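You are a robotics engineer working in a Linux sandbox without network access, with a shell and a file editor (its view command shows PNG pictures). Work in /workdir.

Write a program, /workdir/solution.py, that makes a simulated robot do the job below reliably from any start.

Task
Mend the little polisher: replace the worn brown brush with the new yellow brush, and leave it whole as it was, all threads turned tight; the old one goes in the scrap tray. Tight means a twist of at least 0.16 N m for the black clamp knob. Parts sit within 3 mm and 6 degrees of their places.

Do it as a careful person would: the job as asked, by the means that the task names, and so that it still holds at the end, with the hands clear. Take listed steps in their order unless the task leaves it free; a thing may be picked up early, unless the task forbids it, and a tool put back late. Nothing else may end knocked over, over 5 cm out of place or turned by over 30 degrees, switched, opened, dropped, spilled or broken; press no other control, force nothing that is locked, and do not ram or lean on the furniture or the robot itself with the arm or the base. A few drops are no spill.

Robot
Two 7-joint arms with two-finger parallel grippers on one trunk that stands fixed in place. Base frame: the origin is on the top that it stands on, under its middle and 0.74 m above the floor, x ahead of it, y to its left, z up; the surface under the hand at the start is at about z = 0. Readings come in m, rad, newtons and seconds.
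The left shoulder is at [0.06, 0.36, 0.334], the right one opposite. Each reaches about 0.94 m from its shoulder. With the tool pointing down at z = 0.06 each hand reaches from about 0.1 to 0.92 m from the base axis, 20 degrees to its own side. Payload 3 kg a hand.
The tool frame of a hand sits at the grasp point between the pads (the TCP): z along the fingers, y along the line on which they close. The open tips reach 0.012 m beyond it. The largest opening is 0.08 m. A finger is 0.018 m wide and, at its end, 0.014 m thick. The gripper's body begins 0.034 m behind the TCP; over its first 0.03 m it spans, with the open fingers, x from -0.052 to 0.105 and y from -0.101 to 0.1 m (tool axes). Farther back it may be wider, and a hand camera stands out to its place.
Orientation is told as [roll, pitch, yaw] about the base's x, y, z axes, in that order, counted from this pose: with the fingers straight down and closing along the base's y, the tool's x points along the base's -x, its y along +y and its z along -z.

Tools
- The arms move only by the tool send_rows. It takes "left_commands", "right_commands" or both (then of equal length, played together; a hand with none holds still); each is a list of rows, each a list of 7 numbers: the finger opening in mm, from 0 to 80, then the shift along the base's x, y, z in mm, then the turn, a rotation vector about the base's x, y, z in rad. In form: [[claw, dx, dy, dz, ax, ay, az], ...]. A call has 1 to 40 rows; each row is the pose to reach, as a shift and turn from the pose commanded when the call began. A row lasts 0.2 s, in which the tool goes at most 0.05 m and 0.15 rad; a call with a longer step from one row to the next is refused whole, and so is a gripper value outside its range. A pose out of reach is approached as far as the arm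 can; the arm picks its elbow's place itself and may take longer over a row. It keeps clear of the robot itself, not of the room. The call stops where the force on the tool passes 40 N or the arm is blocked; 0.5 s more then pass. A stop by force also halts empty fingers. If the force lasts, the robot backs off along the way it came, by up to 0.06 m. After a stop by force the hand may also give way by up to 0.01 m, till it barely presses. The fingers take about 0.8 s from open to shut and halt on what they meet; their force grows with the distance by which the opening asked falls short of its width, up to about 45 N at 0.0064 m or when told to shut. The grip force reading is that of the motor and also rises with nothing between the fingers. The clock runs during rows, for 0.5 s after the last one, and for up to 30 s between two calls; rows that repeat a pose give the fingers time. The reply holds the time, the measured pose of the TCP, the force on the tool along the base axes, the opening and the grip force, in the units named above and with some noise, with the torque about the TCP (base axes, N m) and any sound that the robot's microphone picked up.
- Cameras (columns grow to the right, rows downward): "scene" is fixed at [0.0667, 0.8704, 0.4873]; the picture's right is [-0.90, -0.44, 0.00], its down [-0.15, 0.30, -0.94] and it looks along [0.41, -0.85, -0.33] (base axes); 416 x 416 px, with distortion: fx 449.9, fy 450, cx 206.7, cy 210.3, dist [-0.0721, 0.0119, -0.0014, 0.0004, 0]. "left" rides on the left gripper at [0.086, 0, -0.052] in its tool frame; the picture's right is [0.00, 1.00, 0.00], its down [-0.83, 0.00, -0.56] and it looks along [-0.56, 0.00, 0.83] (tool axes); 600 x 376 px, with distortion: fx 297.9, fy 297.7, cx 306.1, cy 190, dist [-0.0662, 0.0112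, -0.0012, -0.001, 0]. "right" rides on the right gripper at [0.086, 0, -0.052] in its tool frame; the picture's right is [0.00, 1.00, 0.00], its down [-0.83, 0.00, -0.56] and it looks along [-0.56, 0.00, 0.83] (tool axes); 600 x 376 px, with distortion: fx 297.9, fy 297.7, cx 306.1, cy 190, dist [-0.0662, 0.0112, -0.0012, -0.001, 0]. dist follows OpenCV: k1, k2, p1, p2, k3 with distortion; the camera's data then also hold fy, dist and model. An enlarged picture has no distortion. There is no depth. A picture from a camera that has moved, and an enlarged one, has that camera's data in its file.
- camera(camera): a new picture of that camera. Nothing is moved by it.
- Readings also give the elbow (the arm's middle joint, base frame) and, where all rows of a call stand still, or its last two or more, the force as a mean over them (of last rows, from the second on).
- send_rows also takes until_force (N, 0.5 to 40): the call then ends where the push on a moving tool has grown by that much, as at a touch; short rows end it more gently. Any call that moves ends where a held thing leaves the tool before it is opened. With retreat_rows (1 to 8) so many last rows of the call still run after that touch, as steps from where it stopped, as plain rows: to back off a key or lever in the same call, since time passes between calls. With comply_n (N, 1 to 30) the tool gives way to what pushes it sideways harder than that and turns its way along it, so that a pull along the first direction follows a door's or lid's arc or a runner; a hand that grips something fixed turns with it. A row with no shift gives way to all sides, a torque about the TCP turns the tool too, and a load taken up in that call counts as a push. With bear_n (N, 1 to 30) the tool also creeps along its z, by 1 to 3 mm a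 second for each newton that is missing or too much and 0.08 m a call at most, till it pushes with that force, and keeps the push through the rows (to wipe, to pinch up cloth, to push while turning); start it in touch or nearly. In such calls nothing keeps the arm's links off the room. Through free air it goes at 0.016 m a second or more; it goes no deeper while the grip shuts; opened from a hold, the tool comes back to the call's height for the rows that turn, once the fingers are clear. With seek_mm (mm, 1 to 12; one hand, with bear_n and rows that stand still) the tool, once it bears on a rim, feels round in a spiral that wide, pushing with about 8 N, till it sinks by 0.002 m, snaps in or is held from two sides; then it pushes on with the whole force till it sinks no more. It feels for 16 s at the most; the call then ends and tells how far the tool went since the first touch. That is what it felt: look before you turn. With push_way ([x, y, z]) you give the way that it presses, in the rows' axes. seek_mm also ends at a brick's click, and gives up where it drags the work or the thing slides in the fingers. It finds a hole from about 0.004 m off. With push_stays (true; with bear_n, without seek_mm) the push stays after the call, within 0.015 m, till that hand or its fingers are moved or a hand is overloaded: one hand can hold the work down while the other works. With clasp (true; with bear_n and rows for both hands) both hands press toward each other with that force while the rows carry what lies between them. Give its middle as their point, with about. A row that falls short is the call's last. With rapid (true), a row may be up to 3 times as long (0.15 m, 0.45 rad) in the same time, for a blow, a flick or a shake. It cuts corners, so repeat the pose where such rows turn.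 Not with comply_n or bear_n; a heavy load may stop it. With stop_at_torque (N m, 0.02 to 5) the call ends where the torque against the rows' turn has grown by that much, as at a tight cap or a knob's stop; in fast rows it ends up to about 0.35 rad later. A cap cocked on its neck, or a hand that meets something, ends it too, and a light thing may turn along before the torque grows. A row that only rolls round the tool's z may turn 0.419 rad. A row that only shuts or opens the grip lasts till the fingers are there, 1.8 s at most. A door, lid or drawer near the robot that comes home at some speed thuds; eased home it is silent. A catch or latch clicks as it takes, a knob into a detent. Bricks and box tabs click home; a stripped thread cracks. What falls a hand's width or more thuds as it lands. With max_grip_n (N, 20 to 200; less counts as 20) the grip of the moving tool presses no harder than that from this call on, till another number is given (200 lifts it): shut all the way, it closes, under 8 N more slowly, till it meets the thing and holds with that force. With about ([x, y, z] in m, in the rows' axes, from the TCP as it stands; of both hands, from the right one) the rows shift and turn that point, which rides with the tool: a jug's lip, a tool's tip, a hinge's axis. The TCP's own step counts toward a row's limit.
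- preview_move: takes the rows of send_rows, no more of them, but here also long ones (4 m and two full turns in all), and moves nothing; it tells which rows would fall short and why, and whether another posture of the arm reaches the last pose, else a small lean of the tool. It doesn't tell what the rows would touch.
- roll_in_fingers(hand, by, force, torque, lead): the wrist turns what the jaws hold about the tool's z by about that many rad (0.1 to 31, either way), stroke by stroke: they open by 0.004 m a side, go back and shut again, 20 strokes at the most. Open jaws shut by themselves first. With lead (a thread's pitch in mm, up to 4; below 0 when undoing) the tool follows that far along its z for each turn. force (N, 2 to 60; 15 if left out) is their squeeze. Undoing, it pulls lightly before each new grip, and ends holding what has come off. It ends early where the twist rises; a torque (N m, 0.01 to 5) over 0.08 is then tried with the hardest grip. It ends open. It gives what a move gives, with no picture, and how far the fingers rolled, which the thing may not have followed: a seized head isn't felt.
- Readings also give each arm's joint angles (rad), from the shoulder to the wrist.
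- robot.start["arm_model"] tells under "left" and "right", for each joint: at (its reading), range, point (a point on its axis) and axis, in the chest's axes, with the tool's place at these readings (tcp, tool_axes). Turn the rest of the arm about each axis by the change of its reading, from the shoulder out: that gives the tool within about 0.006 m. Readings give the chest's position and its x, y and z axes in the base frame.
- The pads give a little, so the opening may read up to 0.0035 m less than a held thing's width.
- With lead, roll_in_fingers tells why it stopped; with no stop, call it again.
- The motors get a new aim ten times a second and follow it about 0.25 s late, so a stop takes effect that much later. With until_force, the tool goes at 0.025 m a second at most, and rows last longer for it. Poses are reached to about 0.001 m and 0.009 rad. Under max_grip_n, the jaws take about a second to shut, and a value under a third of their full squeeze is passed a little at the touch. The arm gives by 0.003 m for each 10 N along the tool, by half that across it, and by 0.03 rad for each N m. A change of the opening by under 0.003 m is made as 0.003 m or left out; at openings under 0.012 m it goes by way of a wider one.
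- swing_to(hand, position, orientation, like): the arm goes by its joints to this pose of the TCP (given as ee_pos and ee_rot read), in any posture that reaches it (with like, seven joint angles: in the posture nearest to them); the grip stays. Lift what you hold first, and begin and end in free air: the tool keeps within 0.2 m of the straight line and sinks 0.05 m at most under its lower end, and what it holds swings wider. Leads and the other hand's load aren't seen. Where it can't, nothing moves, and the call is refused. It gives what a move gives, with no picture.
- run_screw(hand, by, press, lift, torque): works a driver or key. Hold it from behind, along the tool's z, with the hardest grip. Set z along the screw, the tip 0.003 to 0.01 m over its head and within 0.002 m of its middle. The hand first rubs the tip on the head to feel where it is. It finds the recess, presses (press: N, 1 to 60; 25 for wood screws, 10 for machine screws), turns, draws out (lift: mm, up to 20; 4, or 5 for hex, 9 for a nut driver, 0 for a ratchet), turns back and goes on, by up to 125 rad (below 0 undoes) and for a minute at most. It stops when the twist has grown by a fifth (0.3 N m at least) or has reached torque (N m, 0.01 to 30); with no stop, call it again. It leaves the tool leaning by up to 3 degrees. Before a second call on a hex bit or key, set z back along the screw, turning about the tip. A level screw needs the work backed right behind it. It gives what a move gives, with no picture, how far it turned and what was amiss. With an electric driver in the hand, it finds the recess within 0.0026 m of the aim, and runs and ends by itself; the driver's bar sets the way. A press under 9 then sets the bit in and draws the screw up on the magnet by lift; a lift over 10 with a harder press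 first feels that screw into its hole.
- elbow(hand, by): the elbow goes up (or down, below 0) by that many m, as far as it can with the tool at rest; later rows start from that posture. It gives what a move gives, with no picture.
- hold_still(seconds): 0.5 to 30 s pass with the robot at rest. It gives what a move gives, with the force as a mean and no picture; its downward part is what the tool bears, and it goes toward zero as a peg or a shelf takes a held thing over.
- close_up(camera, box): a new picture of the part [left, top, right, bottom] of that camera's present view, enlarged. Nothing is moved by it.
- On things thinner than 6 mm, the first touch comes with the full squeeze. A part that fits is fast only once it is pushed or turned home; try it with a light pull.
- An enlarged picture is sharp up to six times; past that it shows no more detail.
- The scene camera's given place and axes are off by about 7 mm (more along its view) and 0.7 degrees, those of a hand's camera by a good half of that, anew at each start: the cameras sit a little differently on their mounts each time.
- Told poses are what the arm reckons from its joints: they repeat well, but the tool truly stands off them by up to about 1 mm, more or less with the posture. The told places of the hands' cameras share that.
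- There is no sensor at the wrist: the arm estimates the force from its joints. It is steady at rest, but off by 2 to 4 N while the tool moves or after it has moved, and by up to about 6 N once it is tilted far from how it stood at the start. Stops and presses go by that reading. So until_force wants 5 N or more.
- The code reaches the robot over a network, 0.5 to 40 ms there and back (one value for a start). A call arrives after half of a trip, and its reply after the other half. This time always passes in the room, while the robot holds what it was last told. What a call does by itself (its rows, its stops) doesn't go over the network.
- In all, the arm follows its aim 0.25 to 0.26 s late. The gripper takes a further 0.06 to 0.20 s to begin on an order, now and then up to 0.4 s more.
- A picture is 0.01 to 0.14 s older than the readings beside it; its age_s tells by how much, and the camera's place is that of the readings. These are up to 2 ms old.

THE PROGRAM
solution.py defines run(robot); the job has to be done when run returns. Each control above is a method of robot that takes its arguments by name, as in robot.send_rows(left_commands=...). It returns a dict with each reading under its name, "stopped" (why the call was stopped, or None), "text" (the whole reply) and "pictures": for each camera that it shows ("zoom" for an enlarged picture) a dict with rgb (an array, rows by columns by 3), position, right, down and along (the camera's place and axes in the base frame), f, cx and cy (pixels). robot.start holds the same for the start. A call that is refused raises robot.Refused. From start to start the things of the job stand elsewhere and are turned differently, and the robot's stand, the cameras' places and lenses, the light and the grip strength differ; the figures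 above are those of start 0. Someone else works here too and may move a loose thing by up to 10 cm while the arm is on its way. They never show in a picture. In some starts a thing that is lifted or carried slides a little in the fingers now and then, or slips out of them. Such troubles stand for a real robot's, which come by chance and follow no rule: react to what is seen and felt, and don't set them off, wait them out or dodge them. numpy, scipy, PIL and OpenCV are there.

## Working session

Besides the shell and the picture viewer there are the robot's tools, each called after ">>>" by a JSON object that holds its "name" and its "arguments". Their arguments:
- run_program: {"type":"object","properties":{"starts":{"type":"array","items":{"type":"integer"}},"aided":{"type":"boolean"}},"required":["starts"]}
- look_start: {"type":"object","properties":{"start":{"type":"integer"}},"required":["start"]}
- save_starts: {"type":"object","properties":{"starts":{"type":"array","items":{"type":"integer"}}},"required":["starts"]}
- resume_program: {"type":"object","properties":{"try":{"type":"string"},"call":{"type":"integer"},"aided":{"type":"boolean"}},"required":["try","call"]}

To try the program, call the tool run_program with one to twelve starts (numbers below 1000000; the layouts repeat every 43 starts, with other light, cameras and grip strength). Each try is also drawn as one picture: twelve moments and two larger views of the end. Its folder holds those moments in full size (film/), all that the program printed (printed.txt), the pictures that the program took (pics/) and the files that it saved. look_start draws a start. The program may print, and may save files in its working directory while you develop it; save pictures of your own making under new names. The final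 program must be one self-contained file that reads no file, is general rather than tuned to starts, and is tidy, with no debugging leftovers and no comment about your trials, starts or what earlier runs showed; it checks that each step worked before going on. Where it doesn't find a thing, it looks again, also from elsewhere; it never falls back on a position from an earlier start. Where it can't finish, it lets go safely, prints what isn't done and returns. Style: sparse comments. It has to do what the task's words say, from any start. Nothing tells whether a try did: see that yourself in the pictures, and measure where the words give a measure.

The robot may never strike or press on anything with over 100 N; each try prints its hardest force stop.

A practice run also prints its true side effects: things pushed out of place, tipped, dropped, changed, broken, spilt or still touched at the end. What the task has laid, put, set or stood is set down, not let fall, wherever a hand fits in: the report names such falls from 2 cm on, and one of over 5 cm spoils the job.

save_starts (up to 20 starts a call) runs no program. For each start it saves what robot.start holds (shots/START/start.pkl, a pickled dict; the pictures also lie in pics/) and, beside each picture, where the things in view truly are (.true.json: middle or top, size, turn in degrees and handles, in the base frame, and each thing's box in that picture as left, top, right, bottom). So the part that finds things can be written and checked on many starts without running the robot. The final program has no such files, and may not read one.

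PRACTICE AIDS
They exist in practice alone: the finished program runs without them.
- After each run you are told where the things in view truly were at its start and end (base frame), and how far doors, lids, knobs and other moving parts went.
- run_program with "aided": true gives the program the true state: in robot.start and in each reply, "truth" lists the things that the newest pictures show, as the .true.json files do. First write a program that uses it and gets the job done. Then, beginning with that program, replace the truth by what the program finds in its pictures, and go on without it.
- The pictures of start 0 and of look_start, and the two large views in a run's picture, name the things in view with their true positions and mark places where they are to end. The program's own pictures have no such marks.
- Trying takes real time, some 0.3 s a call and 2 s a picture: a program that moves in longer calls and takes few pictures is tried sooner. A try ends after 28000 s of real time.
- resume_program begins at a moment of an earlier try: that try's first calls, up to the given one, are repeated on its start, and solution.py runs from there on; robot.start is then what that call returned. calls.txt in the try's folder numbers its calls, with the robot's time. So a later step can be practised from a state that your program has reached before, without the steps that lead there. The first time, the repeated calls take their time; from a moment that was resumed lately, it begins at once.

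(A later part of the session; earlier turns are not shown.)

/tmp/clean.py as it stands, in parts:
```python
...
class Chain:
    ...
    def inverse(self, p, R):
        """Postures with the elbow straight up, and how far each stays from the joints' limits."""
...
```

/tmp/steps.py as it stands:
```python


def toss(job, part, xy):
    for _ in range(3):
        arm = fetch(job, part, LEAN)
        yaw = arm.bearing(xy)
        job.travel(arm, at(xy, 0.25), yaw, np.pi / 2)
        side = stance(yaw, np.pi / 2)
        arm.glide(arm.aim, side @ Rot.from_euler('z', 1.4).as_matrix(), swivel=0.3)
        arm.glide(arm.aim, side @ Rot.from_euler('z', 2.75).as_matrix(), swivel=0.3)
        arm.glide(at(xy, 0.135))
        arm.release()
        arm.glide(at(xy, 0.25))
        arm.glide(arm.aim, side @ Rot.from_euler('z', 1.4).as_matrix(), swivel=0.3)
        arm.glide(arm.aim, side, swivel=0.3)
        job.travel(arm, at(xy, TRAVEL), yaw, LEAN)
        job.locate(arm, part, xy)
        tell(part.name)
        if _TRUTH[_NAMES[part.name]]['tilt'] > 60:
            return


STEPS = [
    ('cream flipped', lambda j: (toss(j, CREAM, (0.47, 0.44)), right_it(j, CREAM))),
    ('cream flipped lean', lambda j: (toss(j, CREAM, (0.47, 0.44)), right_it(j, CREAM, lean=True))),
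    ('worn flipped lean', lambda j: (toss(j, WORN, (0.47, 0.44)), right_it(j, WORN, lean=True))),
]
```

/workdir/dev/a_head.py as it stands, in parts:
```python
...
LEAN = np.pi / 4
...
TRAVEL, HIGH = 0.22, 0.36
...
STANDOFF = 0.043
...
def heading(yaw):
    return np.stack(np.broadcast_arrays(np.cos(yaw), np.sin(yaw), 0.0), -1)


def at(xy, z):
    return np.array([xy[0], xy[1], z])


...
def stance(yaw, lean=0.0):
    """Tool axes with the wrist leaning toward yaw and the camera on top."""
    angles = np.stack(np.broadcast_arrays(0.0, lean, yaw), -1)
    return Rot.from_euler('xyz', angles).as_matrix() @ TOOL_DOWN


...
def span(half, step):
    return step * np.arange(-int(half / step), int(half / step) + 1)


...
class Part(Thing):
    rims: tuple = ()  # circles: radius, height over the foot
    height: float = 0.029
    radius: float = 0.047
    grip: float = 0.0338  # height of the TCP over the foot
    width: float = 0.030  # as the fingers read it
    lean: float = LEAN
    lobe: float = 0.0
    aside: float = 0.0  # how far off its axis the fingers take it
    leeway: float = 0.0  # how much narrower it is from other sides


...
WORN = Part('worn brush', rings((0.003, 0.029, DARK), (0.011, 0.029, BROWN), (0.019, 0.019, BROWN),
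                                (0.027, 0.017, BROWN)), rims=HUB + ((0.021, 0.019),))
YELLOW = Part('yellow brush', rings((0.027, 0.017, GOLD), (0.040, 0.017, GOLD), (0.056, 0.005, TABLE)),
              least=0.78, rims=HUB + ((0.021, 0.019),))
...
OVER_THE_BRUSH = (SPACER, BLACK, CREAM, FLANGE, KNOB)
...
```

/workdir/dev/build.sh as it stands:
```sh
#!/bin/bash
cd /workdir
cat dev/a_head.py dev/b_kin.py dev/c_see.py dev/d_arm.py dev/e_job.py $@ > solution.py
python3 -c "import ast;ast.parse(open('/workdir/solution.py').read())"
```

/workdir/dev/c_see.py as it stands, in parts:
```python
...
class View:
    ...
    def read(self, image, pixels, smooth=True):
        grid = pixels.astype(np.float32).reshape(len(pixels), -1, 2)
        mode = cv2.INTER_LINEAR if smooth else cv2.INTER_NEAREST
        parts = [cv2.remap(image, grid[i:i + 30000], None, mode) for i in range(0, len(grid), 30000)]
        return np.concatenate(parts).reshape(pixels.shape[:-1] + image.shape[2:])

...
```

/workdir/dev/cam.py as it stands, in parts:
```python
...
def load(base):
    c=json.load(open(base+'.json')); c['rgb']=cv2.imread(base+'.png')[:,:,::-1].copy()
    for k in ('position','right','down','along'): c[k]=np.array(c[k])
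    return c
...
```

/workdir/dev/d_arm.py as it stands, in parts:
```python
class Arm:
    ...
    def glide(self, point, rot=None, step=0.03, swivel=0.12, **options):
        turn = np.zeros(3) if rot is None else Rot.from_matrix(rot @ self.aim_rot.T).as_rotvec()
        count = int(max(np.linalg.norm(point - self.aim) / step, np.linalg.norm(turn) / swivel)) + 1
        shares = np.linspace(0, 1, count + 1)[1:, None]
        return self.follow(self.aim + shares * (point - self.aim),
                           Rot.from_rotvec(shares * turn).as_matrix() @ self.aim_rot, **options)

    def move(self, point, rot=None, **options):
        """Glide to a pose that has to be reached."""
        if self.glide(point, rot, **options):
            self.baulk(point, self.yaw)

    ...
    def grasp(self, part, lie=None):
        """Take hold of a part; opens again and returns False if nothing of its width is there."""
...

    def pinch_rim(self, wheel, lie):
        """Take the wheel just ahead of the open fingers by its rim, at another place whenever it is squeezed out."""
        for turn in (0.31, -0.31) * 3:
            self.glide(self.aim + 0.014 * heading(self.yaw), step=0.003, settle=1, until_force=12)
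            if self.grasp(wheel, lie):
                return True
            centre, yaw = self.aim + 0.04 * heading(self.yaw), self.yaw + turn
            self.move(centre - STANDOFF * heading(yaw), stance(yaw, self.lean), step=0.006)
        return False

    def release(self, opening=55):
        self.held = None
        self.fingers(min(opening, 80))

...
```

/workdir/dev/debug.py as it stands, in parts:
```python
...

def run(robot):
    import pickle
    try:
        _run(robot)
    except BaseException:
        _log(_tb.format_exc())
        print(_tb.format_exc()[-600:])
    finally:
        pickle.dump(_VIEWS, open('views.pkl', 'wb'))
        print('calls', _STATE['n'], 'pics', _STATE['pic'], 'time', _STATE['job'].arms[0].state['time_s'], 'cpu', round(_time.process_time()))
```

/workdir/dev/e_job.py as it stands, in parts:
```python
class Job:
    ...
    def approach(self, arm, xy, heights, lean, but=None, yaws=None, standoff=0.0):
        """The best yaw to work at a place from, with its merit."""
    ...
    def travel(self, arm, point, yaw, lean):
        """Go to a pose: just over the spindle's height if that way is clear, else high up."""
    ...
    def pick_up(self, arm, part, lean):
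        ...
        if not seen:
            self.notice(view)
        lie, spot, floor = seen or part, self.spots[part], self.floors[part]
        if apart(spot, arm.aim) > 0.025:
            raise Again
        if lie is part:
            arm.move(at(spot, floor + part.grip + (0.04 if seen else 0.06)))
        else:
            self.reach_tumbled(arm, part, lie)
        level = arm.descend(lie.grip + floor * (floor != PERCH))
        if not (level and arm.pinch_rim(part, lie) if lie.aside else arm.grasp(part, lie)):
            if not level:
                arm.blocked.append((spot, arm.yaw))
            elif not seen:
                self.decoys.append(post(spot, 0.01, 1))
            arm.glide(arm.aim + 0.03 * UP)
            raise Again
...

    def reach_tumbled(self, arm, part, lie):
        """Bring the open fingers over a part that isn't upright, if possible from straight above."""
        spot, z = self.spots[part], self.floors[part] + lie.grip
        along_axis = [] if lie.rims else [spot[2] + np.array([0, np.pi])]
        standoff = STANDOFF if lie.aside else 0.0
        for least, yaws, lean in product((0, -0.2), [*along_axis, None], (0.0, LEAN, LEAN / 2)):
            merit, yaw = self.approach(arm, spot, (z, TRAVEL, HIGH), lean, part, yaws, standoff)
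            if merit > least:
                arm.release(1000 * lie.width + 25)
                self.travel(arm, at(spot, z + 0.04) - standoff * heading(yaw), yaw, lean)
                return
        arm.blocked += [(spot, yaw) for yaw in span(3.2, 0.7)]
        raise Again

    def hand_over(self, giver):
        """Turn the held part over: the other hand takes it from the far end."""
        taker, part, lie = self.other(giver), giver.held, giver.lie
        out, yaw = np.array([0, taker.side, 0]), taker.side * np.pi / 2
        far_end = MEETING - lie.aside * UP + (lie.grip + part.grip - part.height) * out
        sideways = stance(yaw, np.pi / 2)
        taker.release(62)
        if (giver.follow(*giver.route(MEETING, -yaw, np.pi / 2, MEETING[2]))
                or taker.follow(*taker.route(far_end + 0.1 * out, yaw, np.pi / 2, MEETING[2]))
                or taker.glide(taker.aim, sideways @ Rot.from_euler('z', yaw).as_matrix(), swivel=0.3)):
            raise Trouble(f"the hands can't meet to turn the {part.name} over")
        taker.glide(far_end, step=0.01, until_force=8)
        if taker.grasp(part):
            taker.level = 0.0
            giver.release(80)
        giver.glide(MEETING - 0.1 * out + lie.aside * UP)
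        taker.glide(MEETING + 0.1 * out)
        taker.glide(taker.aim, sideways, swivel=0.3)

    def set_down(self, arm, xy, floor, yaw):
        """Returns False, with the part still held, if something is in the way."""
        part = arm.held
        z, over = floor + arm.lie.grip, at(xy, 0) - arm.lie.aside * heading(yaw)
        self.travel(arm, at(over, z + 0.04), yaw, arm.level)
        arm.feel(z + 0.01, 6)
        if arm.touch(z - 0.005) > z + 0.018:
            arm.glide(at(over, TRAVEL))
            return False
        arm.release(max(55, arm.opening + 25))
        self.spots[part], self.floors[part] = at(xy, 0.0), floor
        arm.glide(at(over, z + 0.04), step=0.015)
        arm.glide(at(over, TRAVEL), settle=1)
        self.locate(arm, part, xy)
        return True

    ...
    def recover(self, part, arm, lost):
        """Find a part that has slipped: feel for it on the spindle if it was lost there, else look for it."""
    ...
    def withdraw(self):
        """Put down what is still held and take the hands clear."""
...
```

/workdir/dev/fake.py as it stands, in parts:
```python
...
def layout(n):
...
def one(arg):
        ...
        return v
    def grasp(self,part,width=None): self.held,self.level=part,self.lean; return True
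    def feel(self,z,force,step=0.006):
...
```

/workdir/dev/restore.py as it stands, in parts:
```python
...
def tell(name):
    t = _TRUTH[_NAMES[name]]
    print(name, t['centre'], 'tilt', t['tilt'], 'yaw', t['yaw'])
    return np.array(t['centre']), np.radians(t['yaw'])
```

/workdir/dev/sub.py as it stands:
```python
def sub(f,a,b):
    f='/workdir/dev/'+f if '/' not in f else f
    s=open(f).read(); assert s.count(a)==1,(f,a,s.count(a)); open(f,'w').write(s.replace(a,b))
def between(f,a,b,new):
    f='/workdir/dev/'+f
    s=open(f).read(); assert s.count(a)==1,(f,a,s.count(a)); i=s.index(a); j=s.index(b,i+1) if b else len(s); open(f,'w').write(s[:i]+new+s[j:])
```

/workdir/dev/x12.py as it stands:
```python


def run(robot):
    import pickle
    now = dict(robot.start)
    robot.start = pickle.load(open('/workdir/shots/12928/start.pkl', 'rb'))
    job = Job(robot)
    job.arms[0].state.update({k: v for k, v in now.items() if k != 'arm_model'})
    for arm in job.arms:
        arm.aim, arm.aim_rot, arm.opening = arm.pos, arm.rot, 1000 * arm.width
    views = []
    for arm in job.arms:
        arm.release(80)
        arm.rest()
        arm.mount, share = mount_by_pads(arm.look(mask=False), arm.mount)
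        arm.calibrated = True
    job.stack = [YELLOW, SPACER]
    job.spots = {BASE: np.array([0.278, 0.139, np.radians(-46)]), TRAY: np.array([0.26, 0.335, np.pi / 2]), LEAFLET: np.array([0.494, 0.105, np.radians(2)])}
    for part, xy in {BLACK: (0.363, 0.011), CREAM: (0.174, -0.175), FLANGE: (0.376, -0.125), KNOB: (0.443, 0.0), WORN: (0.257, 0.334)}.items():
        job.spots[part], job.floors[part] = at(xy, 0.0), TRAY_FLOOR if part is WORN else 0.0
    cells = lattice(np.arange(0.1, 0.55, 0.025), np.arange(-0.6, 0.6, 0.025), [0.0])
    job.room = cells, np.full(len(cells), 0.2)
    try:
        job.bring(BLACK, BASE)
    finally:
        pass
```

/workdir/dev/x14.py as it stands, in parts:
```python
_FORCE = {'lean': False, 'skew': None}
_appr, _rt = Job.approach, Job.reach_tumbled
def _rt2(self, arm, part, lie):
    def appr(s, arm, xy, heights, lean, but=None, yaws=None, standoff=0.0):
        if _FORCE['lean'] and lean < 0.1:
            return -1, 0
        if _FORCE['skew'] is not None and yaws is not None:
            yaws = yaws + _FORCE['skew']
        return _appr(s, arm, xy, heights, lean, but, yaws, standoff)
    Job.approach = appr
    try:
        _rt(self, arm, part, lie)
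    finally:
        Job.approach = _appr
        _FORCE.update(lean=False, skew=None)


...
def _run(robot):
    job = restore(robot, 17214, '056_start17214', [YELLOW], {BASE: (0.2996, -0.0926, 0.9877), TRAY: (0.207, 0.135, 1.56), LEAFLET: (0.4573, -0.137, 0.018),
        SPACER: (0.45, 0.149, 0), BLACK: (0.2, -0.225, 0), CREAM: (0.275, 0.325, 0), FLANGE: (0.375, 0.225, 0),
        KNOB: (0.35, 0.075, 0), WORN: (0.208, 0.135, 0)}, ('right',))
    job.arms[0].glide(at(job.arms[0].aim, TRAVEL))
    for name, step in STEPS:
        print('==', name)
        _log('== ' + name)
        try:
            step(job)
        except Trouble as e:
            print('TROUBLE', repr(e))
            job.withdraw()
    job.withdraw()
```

```bash
cd /workdir && grep "stop=" runs/060_start17214/log.txt | grep -v "changed by" | cut -c1-190 | head -5; sed -i 's/yaw = arm.bearing(xy)$/m, yaw = job.approach(arm, xy, (0.135, 0.25), np.pi \/ 2); print(m, yaw)/; s/job.travel(arm, at(xy, TRAVEL), yaw, LEAN)/job.travel(arm, at(xy, TRAVEL), job.approach(arm, xy, (TRAVEL,), LEAN)[1], LEAN)/; s/(0.47, 0.44)/(0.40, 0.43)/' /tmp/steps.py; cat > /tmp/t.py <<'EOF'
import sys; sys.argv=['x']
import shutil
exec(open('/workdir/dev/fake.py').read().split('def one')[0])
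class R: pass
r=R(); r.start=pickle.load(open(f'/workdir/shots/17214/start.pkl','rb')); job=Job(r)
job.spots.update(layout(14)); job.spots.pop(YELLOW); job.stack=[YELLOW]
arm=job.arms[0]
for xy in ((0.4,0.43),(0.35,0.5),(0.45,0.35)):
  m,yaw=job.approach(arm,xy,(0.135,0.25),np.pi/2); print(xy,m,yaw)
  q,s=arm.chain.inverse(at(xy,0.2)[None],stance(yaw,np.pi/2)[None]); print(q.round(2),arm.chain.low[6],arm.chain.high[6],arm.chain.mirror)
  q,s=arm.chain.inverse(at(xy,0.2)[None],(stance(yaw,np.pi/2)@Rot.from_euler('z',0.5).as_matrix())[None]); print(q.round(2))
EOF
python3 /tmp/t.py
```

```text
 448.8 #11      [swing_to left pos=[0.4666,0.4356,0.363 ] F=[2.7,0.4,0.3] w=0.0300 stop=stopped (left hand): the force on the tool passed its limit at 40 N (t]
 449.7 #12      [swing_to left pos=[0.4668,0.436 ,0.3644] F=[ 1.8, 0. ,-0.4] w=0.0300 stop=stopped (left hand): the arm was blocked (hand on something outside); ]
 450.8 #13      [send_rows left pos=[0.4666,0.4362,0.3654] F=[ 0.8,-0.8,-1.2] w=0.0300 stop=stopped in row 2 (left hand): the arm was blocked (hand on something o]
 491.1 #37      [swing_to left pos=[0.467 ,0.4407,0.3629] F=[ 2.3, 1.8,-2.5] w=0.0300 stop=stopped (left hand): the arm was blocked (hand on something outside); ]
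 492.0 #38      [swing_to left pos=[0.4673,0.4407,0.3645] F=[ 3. , 0.6,-2.1] w=0.0300 stop=stopped (left hand): the arm was blocked (hand on something outside); ]
(0.4, 0.43) 1.6166509042138872 1.4029871423535023
[[-0.68  0.41  0.    2.27  0.78  1.91  0.32]] -3.64774 2.07694 -1.0
[[-0.68  0.41  0.    2.27  0.78  1.91 -0.18]]
(0.35, 0.5) 1.6672103522756154 1.649624645992985
[[-0.95  0.37  0.    2.35  0.75  1.89  0.29]] -3.64774 2.07694 -1.0
[[-0.95  0.37  0.    2.35  0.75  1.89 -0.21]]
(0.45, 0.35) 1.6701558738902862 1.4743711600974017
[[-0.48  0.38  0.    2.34  1.03  1.8   0.37]] -3.64774 2.07694 -1.0
[[-0.48  0.38  0.    2.34  1.03  1.8  -0.13]]
```

```bash
cd /workdir && dev/build.sh dev/debug.py dev/restore.py /tmp/steps.py dev/x14.py
```

```text
(no output)
```

>>> {"name": "resume_program", "arguments": {"try": "056_start17214", "call": 244, "aided": true}}

```text
start 17214: the program ran to its end; ended at 454 s after 14 calls; force stops 0; side effects: none; picture: runs/061_start17214/film.png
truly, at the start (base frame, m): little polisher middle [0.3, -0.092, 0.085], turned -124.0 degrees; new yellow brush middle [0.036, -0.122, 0.015], turned 178.0 degrees; black shine brush middle [0.3, -0.092, 0.102], turned -124.0 degrees; cream buffing wheel middle [0.3, -0.092, 0.131], turned -124.0 degrees; steel flange middle [0.3, -0.092, 0.152], turned -124.0 degrees; black clamp knob middle [0.3, -0.092, 0.169], turned -124.0 degrees; worn brown brush middle [0.3, -0.092, 0.061], turned -124.0 degrees; scrap tray top [0.21, 0.135, 0.004], turned -90.0 degrees; polisher leaflet middle [0.556, -0.13, 0.133], turned -89.0 degrees; shoelace box middle [0.65, -0.58, 0.05], turned -97.0 degrees; waterproofing spray can middle [0.66, 0.43, 0.095], turned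 -90.0 degrees
truly, at the end (base frame, m): little polisher middle [0.3, -0.092, 0.085], turned -124.0 degrees; new yellow brush middle [0.3, -0.092, 0.061], turned -125.0 degrees; black shine brush middle [0.2, -0.226, 0.015], turned 178.0 degrees; cream buffing wheel middle [0.337, 0.358, 0.015], turned -137.0 degrees; worn brown brush middle [0.208, 0.135, 0.019], turned 147.0 degrees; scrap tray top [0.21, 0.135, 0.004], turned -90.0 degrees
== cream flipped
1.6166509042138872 1.4029871423535023
TROUBLE Slip(<<run_path>.Arm object at 0x7fac4be68440>)
== cream flipped lean
      [ 5.17372538e-02, -2.14302722e-02,  5.00000000e-03]]), array([32, 32, 32, 32, 32, 32, 32, 32, 32, 32, 32, 32, 32, 32, 32, 32, 64,
       64, 64, 64, 64, 64, 64, 64, 64, 64, 64, 64, 64, 64, 64, 64, 64, 64,
       64, 64, 64, 64, 64, 64, 64, 64, 64, 64, 64, 64, 64, 64,  1,  1,  1,
        1,  1,  1,  1,  1,  1,  1,  1,  1,  1,  1,  1,  1], dtype=uint16)), yaws=(0.0,), least=0.78, shown=0.75, rims=((0.0064, 0.029), (0.015, 0.029), (0.016, 0.028), (0.0197, 0.019), (0.0469, 0.018)), height=0.029, radius=0.047, grip=0.0338, width=0.03, lean=0.7853981633974483, lobe=0.0, aside=0.0, leeway=0.0)

calls 14 pics 2 time 454.1 cpu 1
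```

```bash
cd /workdir && python3 - <<'EOF'
s=open('/workdir/dev/x14.py').read()
s=s.replace("""        try:
            step(job)
        except Trouble as e:
            print('TROUBLE', repr(e))
            job.withdraw()
""","""        for _ in range(3):
            try:
                step(job)
            except Slip as e:
                print('SLIP')
                part = next(p for p in (WORN, *OVER_THE_BRUSH) if p not in job.spots)
                job.recover(part, e.args[0], e.args[0].pos)
                tell(part.name)
                continue
            except Trouble as e:
                print('TROUBLE', repr(e))
                job.withdraw()
            break
""")
open('/workdir/dev/x14.py','w').write(s)
EOF
dev/build.sh dev/debug.py dev/restore.py /tmp/steps.py dev/x14.py
```

```text
(no output)
```

>>> {"name": "resume_program", "arguments": {"try": "056_start17214", "call": 244, "aided": true}}

```text
start 17214: the program ran to its end; ended at 829 s after 216 calls; force stops 0; side effects: none; picture: runs/062_start17214/film.png
truly, at the start (base frame, m): little polisher middle [0.3, -0.092, 0.085], turned -124.0 degrees; new yellow brush middle [0.036, -0.122, 0.015], turned 178.0 degrees; black shine brush middle [0.3, -0.092, 0.102], turned -124.0 degrees; cream buffing wheel middle [0.3, -0.092, 0.131], turned -124.0 degrees; steel flange middle [0.3, -0.092, 0.152], turned -124.0 degrees; black clamp knob middle [0.3, -0.092, 0.169], turned -124.0 degrees; worn brown brush middle [0.3, -0.092, 0.061], turned -124.0 degrees; scrap tray top [0.21, 0.135, 0.004], turned -90.0 degrees; polisher leaflet middle [0.556, -0.13, 0.133], turned -89.0 degrees; shoelace box middle [0.65, -0.58, 0.05], turned -97.0 degrees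; waterproofing spray can middle [0.66, 0.43, 0.095], turned -90.0 degrees
truly, at the end (base frame, m): little polisher middle [0.3, -0.092, 0.085], turned -124.0 degrees; new yellow brush middle [0.3, -0.092, 0.061], turned -125.0 degrees; brass spacer middle [0.45, 0.149, 0.006], turned -108.0 degrees; black shine brush middle [0.2, -0.226, 0.015], turned 178.0 degrees; cream buffing wheel middle [0.426, -0.469, 0.015], turned 178.0 degrees; steel flange middle [0.376, 0.225, 0.007], turned -175.0 degrees; black clamp knob middle [0.35, 0.075, 0.01], turned 115.0 degrees; worn brown brush middle [0.207, 0.135, 0.019], turned 147.0 degrees
== cream flipped
1.6166509042138872 1.4029871423535023
buffing wheel [0.415, 0.387, 0.015] tilt 0 yaw 121.0
1.6166509042138872 1.4029871423535023
buffing wheel [0.312, 0.202, 0.026] tilt 16 yaw -154.0
1.6166509042138872 1.4029871423535023
SLIP
buffing wheel [0.354, 0.184, 0.022] tilt 10 yaw -27.0
1.6166509042138872 1.4029871423535023
buffing wheel [0.451, 0.324, 0.015] tilt 0 yaw 42.0
1.6166509042138872 1.4029871423535023
buffing wheel [0.441, 0.362, 0.015] tilt 0 yaw -77.0
1.6166509042138872 1.4029871423535023
buffing wheel [0.441, 0.241, 0.015] tilt 180 yaw -54.0
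buffing wheel [0.425, -0.475, 0.015] tilt 0 yaw 163.0
SLIP
buffing wheel [0.426, -0.469, 0.015] tilt 0 yaw 178.0
File "solution.py", line 1728, in _run
    step(job)
    ~~~~^^^^^
  File "solution.py", line 1633, in <lambda>
    ('cream flipped', lambda j: (toss(j, CREAM, (0.40, 0.43)), right_it(j, CREAM))),
                                 ~~~~^^^^^^^^^^^^^^^^^^^^^^^^
  File "solution.py", line 1615, in toss
    m, yaw = job.approach(arm, xy, (0.135, 0.25), np.pi / 2); print(m, yaw)
             ~~~~~~~~~~~~^^^^^^^^^^^^^^^^^^^^^^^^^^^^^^^^^^^
  File "solution.py", line 976, in approach
    yaws = arm.bearing(xy) + turns
           ^^^^^^^^^^^
AttributeError: 'NoneType' object has no attribute 'bearing'

calls 216 pics 31 time 829.5 cpu 8
```

```bash
cd /workdir && sed 's/^def run(robot):/def _run(robot):/; s/        job.bring(BLACK, BASE)/        _FORCE.update(lean=True); job.bring(BLACK, BASE)/' dev/x12.py > /tmp/x12b.py && dev/build.sh dev/debug.py dev/restore.py /tmp/steps.py dev/x14.py /tmp/x12b.py
```

```text
(no output)
```

>>> {"name": "resume_program", "arguments": {"try": "048_start12928", "call": 520, "aided": true}}

```text
start 12928: the program ran to its end; ended at 1027 s after 86 calls; force stops 0; side effects: none; picture: runs/063_start12928/film.png
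truly, at the start (base frame, m): little polisher middle [0.278, 0.139, 0.085], turned -46.0 degrees; new yellow brush middle [0.272, -0.052, 0.015], turned 152.0 degrees; black shine brush middle [0.278, 0.139, 0.102], turned -46.0 degrees; cream buffing wheel middle [0.278, 0.139, 0.131], turned -46.0 degrees; steel flange middle [0.278, 0.139, 0.152], turned -46.0 degrees; black clamp knob middle [0.278, 0.139, 0.169], turned -46.0 degrees; worn brown brush middle [0.278, 0.139, 0.061], turned -46.0 degrees; scrap tray top [0.26, 0.335, 0.004], turned -90.0 degrees; polisher leaflet middle [0.59, 0.108, 0.133], turned -88.0 degrees
truly, at the end (base frame, m): little polisher middle [0.278, 0.139, 0.085], turned -46.0 degrees; new yellow brush middle [0.278, 0.139, 0.061], turned -154.0 degrees; brass spacer middle [0.278, 0.14, 0.081], turned -32.0 degrees; black shine brush middle [0.278, 0.139, 0.102], turned -62.0 degrees; black clamp knob middle [0.443, 0.0, 0.01], turned -21.0 degrees; worn brown brush middle [0.257, 0.334, 0.019], turned 1.0 degrees; scrap tray top [0.26, 0.335, 0.004], turned -90.0 degrees; scrap tray middle [0.26, 0.335, 0.011], turned -90.0 degrees; polisher leaflet middle [0.59, 0.108, 0.133], turned -88.0 degrees
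calls 86 pics 12 time 1026.6 cpu 4
```

```bash
cd /workdir && grep -v "fit(\|touch(\|off aim\|vault\|travel(" runs/063_start12928/log.txt | sed 's/  */ /g' | cut -c1-140 | head -50
```

```text
 871.3 #5 mount_by_pads(view1,[ 0.0873,-0.0006,-0.052 ,-0.4692,-0.4662, 1.5218]) -> ([ 0.0884,-0.0013,-0.0542,-0.4669,-0.4672, 1.5191],1.000
 875.2 #10 mount_by_pads(view2,[ 0.0867,-0.0002,-0.0515,-0.4682,-0.4662, 1.522 ]) -> ([ 0.0877, 0.0014,-0.0535,-0.4672,-0.467 , 1.5185],0.98
 875.2 #10 bring(black brush,polisher)
 875.2 #10 choose(black brush,polisher) -> (left,0.7854,polisher) cpu 0.1
 875.2 #10 pick_up(left,black brush,0.7854)
 886.2 #14 find(black brush,(view3),[0.363,0.011,0. ],(0.1300,0.1300)) -> True spot=[0.3648,0.0102,0. ] err_mm=[ 1.8 -0.8] cpu 0.0
 888.2 #16 measure_part(view4,black brush) -> black brush spot=[0.3641,0.0109,0. ] err_mm=[ 1.1 -0.1] cpu 0.1
 888.2 #16 reach_tumbled(left,black brush,black brush)
 895.3 #19 [send_rows left pos=[0.3361,0.0424,0.029 ] F=[-2.4,-1.8,-1.6] w=0.0800 stop=stopped in row 7 (left hand): the force on the tool c
 897.0 #21 !! pick_up raised Again line 1220
 897.0 #21 choose(black brush,polisher) -> (left,0.7854,polisher) cpu 0.1
 897.0 #21 pick_up(left,black brush,0.7854)
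 901.8 #24 find(black brush,(view5),[0.3641,0.0109,0. ],(0.1300,0.1300)) -> True spot=[0.3565,0.0167,0. ] err_mm=[-1.5 0.7] cpu 0.0
 903.8 #26 measure_part(view6,black brush) -> black brush spot=[0.3568,0.0179,0. ] err_mm=[-1.2 1.9] cpu 0.1
 903.8 #26 reach_tumbled(left,black brush,black brush)
 920.5 #33 grasp(left,black brush,black brush) -> False cpu 0.0
 926.7 #37 grasp(left,black brush,black brush) -> False cpu 0.0
 929.6 #39 [send_rows left pos=[0.3691,0.0129,0.0186] F=[ 0.2,-0.5,-1.8] w=0.0800 stop=stopped in row 6 (left hand): the force on the tool c
 930.8 #40 grasp(left,black brush,black brush) -> True cpu 0.0
 930.8 #40 pinch_rim(left,black brush,black brush) -> True cpu 0.1
 932.1 #41 hand_over(left)
 965.6 #51 grasp(right,black brush) -> True cpu 0.0
 970.9 #55 pick_up -> False
 970.9 #55 park(right)
 975.9 #58 parking(right,black brush) -> ([ 0.3 ,-0.05, 0. ],0.9000) cpu 1.0
 975.9 #58 set_down(right,[ 0.3 ,-0.05, 0. ],0.0000,0.9000)
 990.9 #62 [send_rows right pos=[ 0.3004,-0.0501, 0.0353] F=[-0.4, 0. , 1.7] w=0.0298 stop=stopped in row 7 (right hand): the force on the t
 992.0 #63 [send_rows right pos=[ 0.3004,-0.0499, 0.0353] F=[-0.3,-0.3, 3.2] w=0.0298 stop=stopped in row 3 (right hand): the force on the t
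 996.3 #67 find(black brush,(view7),[ 0.3 ,-0.05, 0. ],(0.1300,0.1300)) -> True spot=[ 0.3027,-0.0468, 0. ] err_mm=[-1.3 -0.8] cpu 0.0
 996.3 #67 set_down -> True
 996.3 #67 choose(black brush,polisher) -> (right,0.7854,polisher) cpu 0.1
 996.3 #67 pick_up(right,black brush,0.7854)
1000.9 #69 find(black brush,(view8),[ 0.3027,-0.0468, 0. ],(0.1300,0.1300)) -> True spot=[ 0.3035,-0.0457, 0. ] err_mm=[-0.5 0.3] cpu 0.0
1002.9 #71 measure_part(view9,black brush) -> black brush spot=[ 0.3041,-0.0456, 0. ] err_mm=[0.1 0.4] cpu 0.1
1007.2 #74 grasp(right,black brush,black brush) -> True cpu 0.0
1008.5 #75 pick_up -> True
1008.5 #75 put_on(right,black brush)
1008.5 #75 reach_spindle(right,black brush)
1008.5 #75 lookout(right,[0.278,0.139,0.087],0.0280,-0.9413,0.7854)
1013.0 #78 lookout -> view11
1013.0 #78 measure_spindle(view11) -> True spot=[ 0.2781, 0.1408,-0.8029] err_mm=[0.1 1.8] cpu 0.1
1013.0 #78 reach_spindle -> -0.9413
1014.6 #80 in_fingers(right) -> 0.0005 cpu 0.3
1021.2 #83 [send_rows right pos=[0.2782,0.1401,0.1214] F=[-1.3,-3.9, 1.1] w=0.0308 stop=stopped in row 5 (right hand): the force on the tool
1022.2 #84 [send_rows right pos=[0.2784,0.1402,0.1212] F=[-1.2,-2.3, 0.1] w=0.0308 stop=stopped in row 2 (right hand): the force on the tool
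1022.2 #84 slide_on(right,0.1208) -> True cpu 0.0
```

```bash
cd /workdir && cat > /tmp/ed.py <<'EOF'
exec(open('/workdir/dev/sub.py').read())
A,C,D,E=('a_head.py','c_see.py','d_arm.py','e_job.py')
sub(E,"""        standoff = STANDOFF if lie.aside else 0.0
        for least, yaws, lean in product((0, -0.2), [*along_axis, None], (0.0, LEAN, LEAN / 2)):
""","""        for least, yaws, lean in product((0, -0.2), [*along_axis, None], (0.0, LEAN, LEAN / 2)):
            standoff = STANDOFF + 0.009 * np.sin(lean) if lie.aside else 0.0
""")
sub('x14.py',"        _FORCE.update(lean=False, skew=None)\n","        _FORCE.update(lean=max(0, _FORCE['lean'] - 1), skew=None)\n")
EOF
python3 /tmp/ed.py; sed -i 's/_FORCE.update(lean=True)/_FORCE.update(lean=2)/' /tmp/x12b.py; dev/build.sh dev/debug.py dev/restore.py /tmp/steps.py dev/x14.py /tmp/x12b.py
```

```text
(no output)
```

>>> {"name": "resume_program", "arguments": {"try": "048_start12928", "call": 520, "aided": true}}

```text
start 12928: the program ran to its end; ended at 1039 s after 92 calls; force stops 0; side effects: none; picture: runs/064_start12928/film.png
truly, at the start (base frame, m): little polisher middle [0.278, 0.139, 0.085], turned -46.0 degrees; new yellow brush middle [0.272, -0.052, 0.015], turned 152.0 degrees; black shine brush middle [0.278, 0.139, 0.102], turned -46.0 degrees; cream buffing wheel middle [0.278, 0.139, 0.131], turned -46.0 degrees; steel flange middle [0.278, 0.139, 0.152], turned -46.0 degrees; black clamp knob middle [0.278, 0.139, 0.169], turned -46.0 degrees; worn brown brush middle [0.278, 0.139, 0.061], turned -46.0 degrees; scrap tray top [0.26, 0.335, 0.004], turned -90.0 degrees; polisher leaflet middle [0.59, 0.108, 0.133], turned -88.0 degrees
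truly, at the end (base frame, m): little polisher middle [0.278, 0.139, 0.085], turned -46.0 degrees; new yellow brush middle [0.278, 0.139, 0.061], turned -154.0 degrees; brass spacer middle [0.278, 0.14, 0.081], turned -32.0 degrees; black shine brush middle [0.278, 0.139, 0.102], turned -175.0 degrees; black clamp knob middle [0.443, 0.0, 0.01], turned -21.0 degrees; worn brown brush middle [0.257, 0.334, 0.019], turned 1.0 degrees; scrap tray top [0.26, 0.335, 0.004], turned -90.0 degrees; scrap tray middle [0.26, 0.335, 0.011], turned -90.0 degrees; polisher leaflet middle [0.59, 0.108, 0.133], turned -88.0 degrees
calls 92 pics 14 time 1038.6 cpu 5
```

```bash
cd /workdir && grep -v "fit(\|touch(\|off aim\|vault\|travel(\|choose\|parking" $(ls -d runs/06* | tail -1)/log.txt | sed 's/  */ /g' | cut -c1-130 | head -50
```

```text
 871.3 #5 mount_by_pads(view1,[ 0.0873,-0.0006,-0.052 ,-0.4692,-0.4662, 1.5218]) -> ([ 0.0884,-0.0013,-0.0542,-0.4669,-0.4672, 1.5
 875.3 #10 mount_by_pads(view2,[ 0.0867,-0.0002,-0.0515,-0.4682,-0.4662, 1.522 ]) -> ([ 0.0877, 0.0014,-0.0535,-0.4672,-0.4669, 1.
 875.3 #10 bring(black brush,polisher)
 875.3 #10 pick_up(left,black brush,0.7854)
 886.2 #14 find(black brush,(view3),[0.363,0.011,0. ],(0.1300,0.1300)) -> True spot=[0.3655,0.0104,0. ] err_mm=[ 2.5 -0.6] cpu 0.0
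 888.2 #16 measure_part(view4,black brush) -> black brush spot=[0.364 ,0.0109,0. ] err_mm=[ 1. -0.1] cpu 0.1
 888.2 #16 reach_tumbled(left,black brush,black brush)
 901.6 #20 [send_rows left pos=[ 0.3626,-0.0386, 0.0342] F=[-2.2, 3.1, 0.1] w=0.0800 stop=stopped in row 6 (left hand): the force 
 903.3 #22 !! pick_up raised Again line 1220
 903.3 #22 pick_up(left,black brush,0.7854)
 913.9 #26 find(black brush,(view5),[0.364 ,0.0109,0. ],(0.1300,0.1300)) -> True spot=[0.3649,0.0107,0. ] err_mm=[ 1.9 -1.3] cpu 0
 915.8 #28 measure_part(view6,black brush) -> black brush spot=[0.3638,0.0113,0. ] err_mm=[ 0.8 -0.7] cpu 0.1
 915.8 #28 reach_tumbled(left,black brush,black brush)
 922.5 #31 [send_rows left pos=[0.3309,0.0482,0.0436] F=[-3.6,-2.1,-1.9] w=0.0800 stop=stopped in row 5 (left hand): the force on 
 924.1 #33 !! pick_up raised Again line 1220
 924.1 #33 pick_up(left,black brush,0.7854)
 928.7 #36 find(black brush,(view7),[0.3638,0.0113,0. ],(0.1300,0.1300)) -> True spot=[0.3648,0.0105,0. ] err_mm=[ 1.8 -1.5] cpu 0
 930.7 #38 measure_part(view8,black brush) -> black brush spot=[0.3638,0.0114,0. ] err_mm=[ 0.8 -0.6] cpu 0.1
 930.7 #38 reach_tumbled(left,black brush,black brush)
 948.0 #45 grasp(left,black brush,black brush) -> False cpu 0.0
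 952.0 #48 grasp(left,black brush,black brush) -> True cpu 0.0
 952.0 #48 pinch_rim(left,black brush,black brush) -> True cpu 0.0
 953.3 #49 hand_over(left)
 977.2 #57 grasp(right,black brush) -> True cpu 0.0
 982.4 #61 pick_up -> False
 982.4 #61 park(right)
 987.2 #64 set_down(right,[ 0.3 ,-0.05, 0. ],0.0000,0.9000)
1002.6 #68 [send_rows right pos=[ 0.2993,-0.0503, 0.0353] F=[-1. ,-0.9, 0. ] w=0.0298 stop=stopped in row 6 (right hand): the forc
1003.6 #69 [send_rows right pos=[ 0.2994,-0.0502, 0.0352] F=[-1.1,-1. , 0.6] w=0.0298 stop=stopped in row 2 (right hand): the forc
1007.8 #73 find(black brush,(view9),[ 0.3 ,-0.05, 0. ],(0.1300,0.1300)) -> True spot=[ 0.299 ,-0.0515, 0. ] err_mm=[-0. -0.5] cpu 
1007.8 #73 set_down -> True
1007.8 #73 pick_up(right,black brush,0.7854)
1012.4 #75 find(black brush,(view10),[ 0.299 ,-0.0515, 0. ],(0.1300,0.1300)) -> True spot=[ 0.2985,-0.0503, 0. ] err_mm=[-0.5 0.7]
1014.3 #77 measure_part(view11,black brush) -> black brush spot=[ 0.2993,-0.0506, 0. ] err_mm=[0.3 0.4] cpu 0.1
1018.7 #80 grasp(right,black brush,black brush) -> True cpu 0.0
1020.0 #81 pick_up -> True
1020.0 #81 put_on(right,black brush)
1020.0 #81 reach_spindle(right,black brush)
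1020.0 #81 lookout(right,[0.278,0.139,0.087],0.0280,-0.9413,0.7854)
1024.6 #84 lookout -> view13
1024.6 #84 measure_spindle(view13) -> True spot=[ 0.2782, 0.1407,-0.8029] err_mm=[0.2 1.7] cpu 0.1
1024.6 #84 reach_spindle -> -0.9413
1026.2 #86 in_fingers(right) -> 0.0008 cpu 0.3
1032.8 #89 [send_rows right pos=[0.2779,0.1404,0.1209] F=[-0.8,-2.2, 2. ] w=0.0310 stop=stopped in row 5 (right hand): the force o
1034.0 #90 [send_rows right pos=[0.2779,0.1405,0.1208] F=[-0.9,-0.9, 1.4] w=0.0310 stop=stopped in row 3 (right hand): the force o
1034.0 #90 slide_on(right,0.1208) -> True cpu 0.0
```

```bash
cd /workdir && cat > /tmp/ed.py <<'EOF'
exec(open('/workdir/dev/sub.py').read())
A,C,D,E=('a_head.py','c_see.py','d_arm.py','e_job.py')
between(D,"    def pinch_rim","    def release",'''    def pinch_rim(self, wheel, lie):
        """Take the wheel just beside the open fingers by its rim, at another place whenever it is squeezed out."""
        way = np.sign(lie.aside)
        for turn in (0.31, -0.31) * 3:
            self.glide(self.aim + 0.014 * way * heading(self.yaw), step=0.003, settle=1, until_force=12)
            if self.grasp(wheel, lie):
                return True
            centre, yaw = self.aim + 0.04 * way * heading(self.yaw), self.yaw + turn
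            self.move(centre - STANDOFF * way * heading(yaw), stance(yaw, self.lean), step=0.006)
        return False

''')
between(E,"    def reach_tumbled","    def hand_over",'''    def reach_tumbled(self, arm, part, lie):
        """Bring the open fingers over a part that isn't upright, if possible straight; returns how to take it."""
        spot, z = self.spots[part], self.floors[part] + lie.grip
        along_axis = [] if lie.rims else [spot[2] + np.array([0, np.pi])]
        for least, yaws, lean in product((0, -0.2), [*along_axis, None], (0.0, LEAN, LEAN / 2)):
            # A leaning hand needs the wheel on the side away from the wrist.
            way = np.sign(lie.aside) * (-1 if lean else 1)
            standoff = way * (STANDOFF + 0.007 * np.sin(lean))
            merit, yaw = self.approach(arm, spot, (z, TRAVEL, HIGH), lean, part, yaws, standoff)
            if merit > least:
                arm.release(1000 * lie.width + 25)
                self.travel(arm, at(spot, z + 0.04) - standoff * heading(yaw), yaw, lean)
                return replace(lie, aside=way * lie.aside)
        arm.blocked += [(spot, yaw) for yaw in span(3.2, 0.7)]
        raise Again

''')
sub(E,"            self.reach_tumbled(arm, part, lie)","            lie = self.reach_tumbled(arm, part, lie)")
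sub(A,"# how far off its axis the fingers take it","# how far its axis lies off the TCP, toward the hand's yaw")
sub('x14.py',"        _rt(self, arm, part, lie)","        return _rt(self, arm, part, lie)")
EOF
python3 /tmp/ed.py; dev/build.sh dev/debug.py dev/restore.py /tmp/steps.py dev/x14.py /tmp/x12b.py; sed -i 's/lean=2/lean=1/' /tmp/x12b.py;  dev/build.sh dev/debug.py dev/restore.py /tmp/steps.py dev/x14.py /tmp/x12b.py
```

```text
(no output)
```

>>> {"name": "resume_program", "arguments": {"try": "048_start12928", "call": 520, "aided": true}}

```text
start 12928: the program ran to its end; ended at 1301 s after 244 calls; force stops 0; side effects: none; picture: runs/065_start12928/film.png
truly, at the start (base frame, m): little polisher middle [0.278, 0.139, 0.085], turned -46.0 degrees; new yellow brush middle [0.272, -0.052, 0.015], turned 152.0 degrees; black shine brush middle [0.278, 0.139, 0.102], turned -46.0 degrees; cream buffing wheel middle [0.278, 0.139, 0.131], turned -46.0 degrees; steel flange middle [0.278, 0.139, 0.152], turned -46.0 degrees; black clamp knob middle [0.278, 0.139, 0.169], turned -46.0 degrees; worn brown brush middle [0.278, 0.139, 0.061], turned -46.0 degrees; scrap tray top [0.26, 0.335, 0.004], turned -90.0 degrees; polisher leaflet middle [0.59, 0.108, 0.133], turned -88.0 degrees
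truly, at the end (base frame, m): little polisher middle [0.261, 0.133, 0.085], turned -52.0 degrees; new yellow brush middle [0.262, 0.133, 0.061], turned -160.0 degrees; black shine brush middle [0.262, 0.134, 0.102], turned 116.0 degrees; black clamp knob middle [0.482, 0.007, 0.01], turned -50.0 degrees; worn brown brush middle [0.257, 0.334, 0.019], turned 1.0 degrees; scrap tray top [0.26, 0.335, 0.004], turned -90.0 degrees; scrap tray middle [0.26, 0.335, 0.011], turned -90.0 degrees; polisher leaflet middle [0.594, 0.109, 0.133], turned -88.0 degrees
calls 244 pics 26 time 1301.5 cpu 7
```

```bash
cd /workdir && grep -v "fit(\|touch(\|off aim\|vault\|travel(\|choose\|parking\|mount" $(ls -d runs/06* | tail -1)/log.txt | sed 's/  */ /g' | cut -c1-130 | head -36
```

```text
 875.2 #10 bring(black brush,polisher)
 875.2 #10 pick_up(left,black brush,0.7854)
 886.2 #14 find(black brush,(view3),[0.363,0.011,0. ],(0.1300,0.1300)) -> True spot=[0.3643,0.0096,0. ] err_mm=[ 1.3 -1.4] cpu 0.0
 888.2 #16 measure_part(view4,black brush) -> black brush spot=[0.3639,0.0109,0. ] err_mm=[ 0.9 -0.1] cpu 0.1
 888.2 #16 reach_tumbled(left,black brush,black brush)
 896.3 #19 reach_tumbled -> black brush
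 902.4 #23 grasp(left,black brush,black brush) -> False cpu 0.0
 907.7 #27 grasp(left,black brush,black brush) -> False cpu 0.0
 912.8 #31 grasp(left,black brush,black brush) -> False cpu 0.0
 918.2 #35 grasp(left,black brush,black brush) -> False cpu 0.0
 921.1 #37 [send_rows left pos=[0.3622,0.02 ,0.0188] F=[ 0.4,-4.7, 0.5] w=0.0800 stop=stopped in row 6 (left hand): the force on t
 924.2 #39 grasp(left,black brush,black brush) -> False cpu 0.0
 927.4 #41 [send_rows left pos=[0.3791,0.0243,0.0203] F=[-1.9,-3.8,-0.8] w=0.0800 stop=stopped in row 6 (left hand): the force on 
 928.5 #42 [fell short left at [0.3803,0.0228,0.0208] yaw -1.75 wanted [0.3758,0.0289,0.0203] rot 0.01 q [ 0.234, 0.895, 0.803, 1.
 930.5 #43 grasp(left,black brush,black brush) -> False cpu 0.0
 931.6 #44 pinch_rim(left,black brush,black brush) -> False cpu 0.3
 932.7 #45 !! pick_up raised Again line 1221
 932.7 #45 pick_up(left,black brush,0.7854)
 939.1 #48 find(black brush,(view5),[0.3639,0.0109,0. ],(0.1300,0.1300)) -> True spot=[0.3897,0.0669,0. ] err_mm=[2.7 2.9] cpu 0.0
 939.1 #48 !! pick_up raised Again line 1201
 939.1 #48 pick_up(left,black brush,0.7854)
 941.5 #50 find(black brush,(view6),[0.3897,0.0669,0. ],(0.1300,0.1300)) -> True spot=[0.3887,0.0645,0. ] err_mm=[1.7 0.5] cpu 0.0
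 943.5 #52 measure_part(view7,black brush) -> black brush spot=[0.3884,0.0649,0. ] err_mm=[1.4 0.9] cpu 0.1
 943.5 #52 reach_tumbled(left,black brush,black brush)
 952.1 #55 reach_tumbled -> black brush
 955.7 #57 [send_rows left pos=[0.4189,0.0886,0.0174] F=[ 0.1, 0. ,-0.6] w=0.0800 stop=stopped in row 5 (left hand): the force on 
 956.8 #58 [fell short left at [0.4193,0.0887,0.0179] yaw -2.54 wanted [0.4122,0.0815,0.0174] rot 0.01 q [ 0.105, 0.497, 0.414, 2.
 958.0 #59 grasp(left,black brush,black brush) -> False cpu 0.0
 959.1 #60 [fell short left at [0.4194,0.1025,0.0206] yaw -2.24 wanted [0.4126,0.1 ,0.0179] rot 0.02 q [ 0.129, 0.463, 0.368, 2.50
 962.0 #61 [fell short left at [0.412 ,0.0995,0.3577] yaw -2.22 wanted [0.4194,0.1025,0.36 ] rot 0.03 q [-0.054,-0.442, 0.627, 2.3
 967.4 #64 !! baulk raised Again line 643
 967.4 #64 !! pinch_rim raised Again line 643
 967.4 #64 !! pick_up raised Again line 643
 967.4 #64 pick_up(left,black brush,0.7854)
 977.5 #68 find(black brush,(view8),[0.3884,0.0649,0. ],(0.1300,0.1300)) -> True spot=[0.3892,0.0601,0. ] err_mm=[ 1.2 -0.9] cpu 0
 979.5 #70 measure_part(view9,black brush) -> black brush spot=[0.3886,0.0613,0. ] err_mm=[0.6 0.3] cpu 0.1
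```

```bash
cd /workdir && cat > /tmp/ed.py <<'EOF'
exec(open('/workdir/dev/sub.py').read())
A,C,D,E=('a_head.py','c_see.py','d_arm.py','e_job.py')
between(D,"    def pinch_rim","    def release",'''    def pinch_rim(self, wheel, lie):
        """Take the wheel just ahead of the open fingers by its rim, at another place whenever it is squeezed out."""
        for turn in (0.31, -0.31) * 3:
            self.glide(self.aim + 0.014 * heading(self.yaw), step=0.003, settle=1, until_force=12)
            if self.grasp(wheel, lie):
                return True
            centre, yaw = self.aim + 0.04 * heading(self.yaw), self.yaw + turn
            self.move(centre - STANDOFF * heading(yaw), stance(yaw), step=0.006)
        return False

''')
between(E,"    def reach_tumbled","    def hand_over",'''    def reach_tumbled(self, arm, part, lie):
        """Bring the open fingers over a part that isn't upright, if possible from straight above."""
        spot, z = self.spots[part], self.floors[part] + lie.grip
        along_axis = [] if lie.rims else [spot[2] + np.array([0, np.pi])]
        standoff, leans = (STANDOFF, [0.0]) if lie.aside else (0.0, [0.0, LEAN, LEAN / 2])
        for least, yaws, lean in product((0, -0.2), [*along_axis, None], leans):
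            merit, yaw = self.approach(arm, spot, (z, TRAVEL, HIGH), lean, part, yaws, standoff)
            if merit > least:
                arm.release(1000 * lie.width + 25)
                self.travel(arm, at(spot, z + 0.04) - standoff * heading(yaw), yaw, lean)
                return
        arm.blocked += [(spot, yaw) for yaw in span(3.2, 0.7)]
        raise Again

''')
sub(E,"            lie = self.reach_tumbled(arm, part, lie)","            self.reach_tumbled(arm, part, lie)")
sub(A,"# how far its axis lies off the TCP, toward the hand's yaw","# how far off its axis the fingers take it")
sub(E,"""        z, over = floor + arm.lie.grip, at(xy, 0) - arm.lie.aside * heading(yaw)
        self.travel(arm, at(over, z + 0.04), yaw, arm.level)""","""        z = floor + arm.lie.grip
        self.travel(arm, at(xy, z + 0.04), yaw, arm.level)""")
s=open('/workdir/dev/'+E).read().replace("at(over, ","at(xy, "); open('/workdir/dev/'+E,'w').write(s)
sub('fake.py',"def grasp(self,part,width=None): self.held,self.level=part,self.lean; return True","def grasp(self,part,lie=None): self.held,self.lie,self.level=part,part,self.lean; return True")
EOF
python3 /tmp/ed.py; dev/build.sh; diff dev/bak3/clean.py solution.py | grep '^[<>]' | cut -c1-130 | grep '^>' | head -90; awk 'length>120' solution.py
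```

```text
> from itertools import product
> TABLE, RED, NOT_RED, GROUND, GOLD, BLUE, PLAIN, BROWN, DARK, LIGHT = range(10)
>     leeway: float = 0.0  # how much narrower it is from other sides
> SPACER = Part('spacer', rings((0.010, 0.012, GOLD), (0.012, 0.012, GOLD), (0.022, 0.005, GROUND)),
> FLANGE = Part('flange', rings((0.012, 0.008, PLAIN), (0.022, 0.003, PLAIN), (0.032, 0.001, GROUND)),
> KNOB = Part('knob', rings((0.006, 0.013, PLAIN), (0.014, 0.013, PLAIN), (0.026, 0.013, GROUND)),
>                    grip=max(part.radius, part.grip), leeway=part.width - part.height)
>     FLANGE: (replace(FLANGE, rims=((BORE, 0.013), (0.026, 0.013)), grip=0.0165, width=0.05),),
>     KNOB: (replace(KNOB, looks=rings((0.0075, 0.02, GOLD), (0.015, 0.013, PLAIN), (0.026, 0.007, GROUND)),
>                    rims=((0.004, 0.02), (0.0105, 0.02)), grip=0.0165, lobe=0.0), on_edge(KNOB, PLAIN)),
>     classes = {TABLE: table, RED: red, NOT_RED: ~red, GROUND: table | red, GOLD: gold, BLUE: blue, PLAIN: plain,
>         self.lie = None  # how the held part lay when it was taken
>     def grasp(self, part, lie=None):
>         lie = lie or part
>         self.fingers(1000 * (lie.width - lie.leeway) - 9)
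>         if not -lie.leeway - 0.004 <= self.width - lie.width <= 0.004:
>             self.release(1000 * lie.width + 25)
>         self.held, self.lie, self.level = part, lie, self.lean
>             if self.grasp(wheel, lie):
>     def lies(self, thing, fallen):
>         """How a thing may lie, each with the height of its floor and the solids that it can't be in."""
>         if not isinstance(thing, Part):
>             return [(thing, 0.0, [])]
>         taken = [*FIXTURES, *self.bodies(thing, TRAY if thing is WORN else None), *self.decoys]
>         if not fallen:
>             return [(thing, 0.0, taken)]
>         ways = (thing, *TUMBLED[thing])
>         on_table = [(lie, 0.0, taken) for lie in ways]
>         tall = [solid for solid in taken if solid.top > BASE_TOP]
>         tall += [post(self.spots[part], 0.02, 1) for part in self.floors if part is not thing]
>         if thing in WHEELS:
>             return on_table + [(PERCHED[thing], PERCH, tall)]
>         return on_table + [(lie, BASE_TOP, tall) for lie in ways if lie.rims]
> 
>     def inset(self, spot, thing):
>         return -distance([self.body(thing)[0]._replace(top=1)], at(spot, 0))
> 
>         for lie, floor, taken in self.lies(thing, fallen):
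>             if spot is not None and (floor != BASE_TOP or self.inset(spot, BASE) > 0):
>                     self.floors[thing] = TRAY_FLOOR if thing is WORN and self.inset(spot, TRAY) > 0.045 else floor
>         if not (self.find(part, [view], middle, (0.13, 0.13), fallen=True)
>                 or any(self.hunt(each, part, middle) for each in (arm, self.other(arm)))):
>         visits = dict.fromkeys([(arm, round(arm.level, 1)), (fetcher, round(part.lean, 1) if arm.lie is part else 0.0)])
>         if source is part:
>             # It may be something else that only looks like the part.
>             self.decoys.append(post(self.spots[part], 0.02, 1))
>             if any(self.hunt(arm, part, self.spots[part]) for arm in self.arms):
>                 raise Again
>         lies = (part, *TUMBLED[part])
>         level = arm.descend(lie.grip + floor * (floor != PERCH))
>         if not (level and arm.pinch_rim(part, lie) if lie.aside else arm.grasp(part, lie)):
>             # Set down at another lean, it tips over on to a face.
>             arm.level = LEAN - arm.level
>         elif lie is not part and arm.level < 0.1:
>             self.hand_over(arm)
>         return seen is part and level and floor == 0
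>         """Bring the open fingers over a part that isn't upright, if possible from straight above."""
>         along_axis = [] if lie.rims else [spot[2] + np.array([0, np.pi])]
>         standoff, leans = (STANDOFF, [0.0]) if lie.aside else (0.0, [0.0, LEAN, LEAN / 2])
>         for least, yaws, lean in product((0, -0.2), [*along_axis, None], leans):
>             merit, yaw = self.approach(arm, spot, (z, TRAVEL, HIGH), lean, part, yaws, standoff)
>             if merit > least:
>                 arm.release(1000 * lie.width + 25)
>                 self.travel(arm, at(spot, z + 0.04) - standoff * heading(yaw), yaw, lean)
>                 return
>         arm.blocked += [(spot, yaw) for yaw in span(3.2, 0.7)]
>         raise Again
>     def hand_over(self, giver):
>         taker, part, lie = self.other(giver), giver.held, giver.lie
>         z = floor + arm.lie.grip
```

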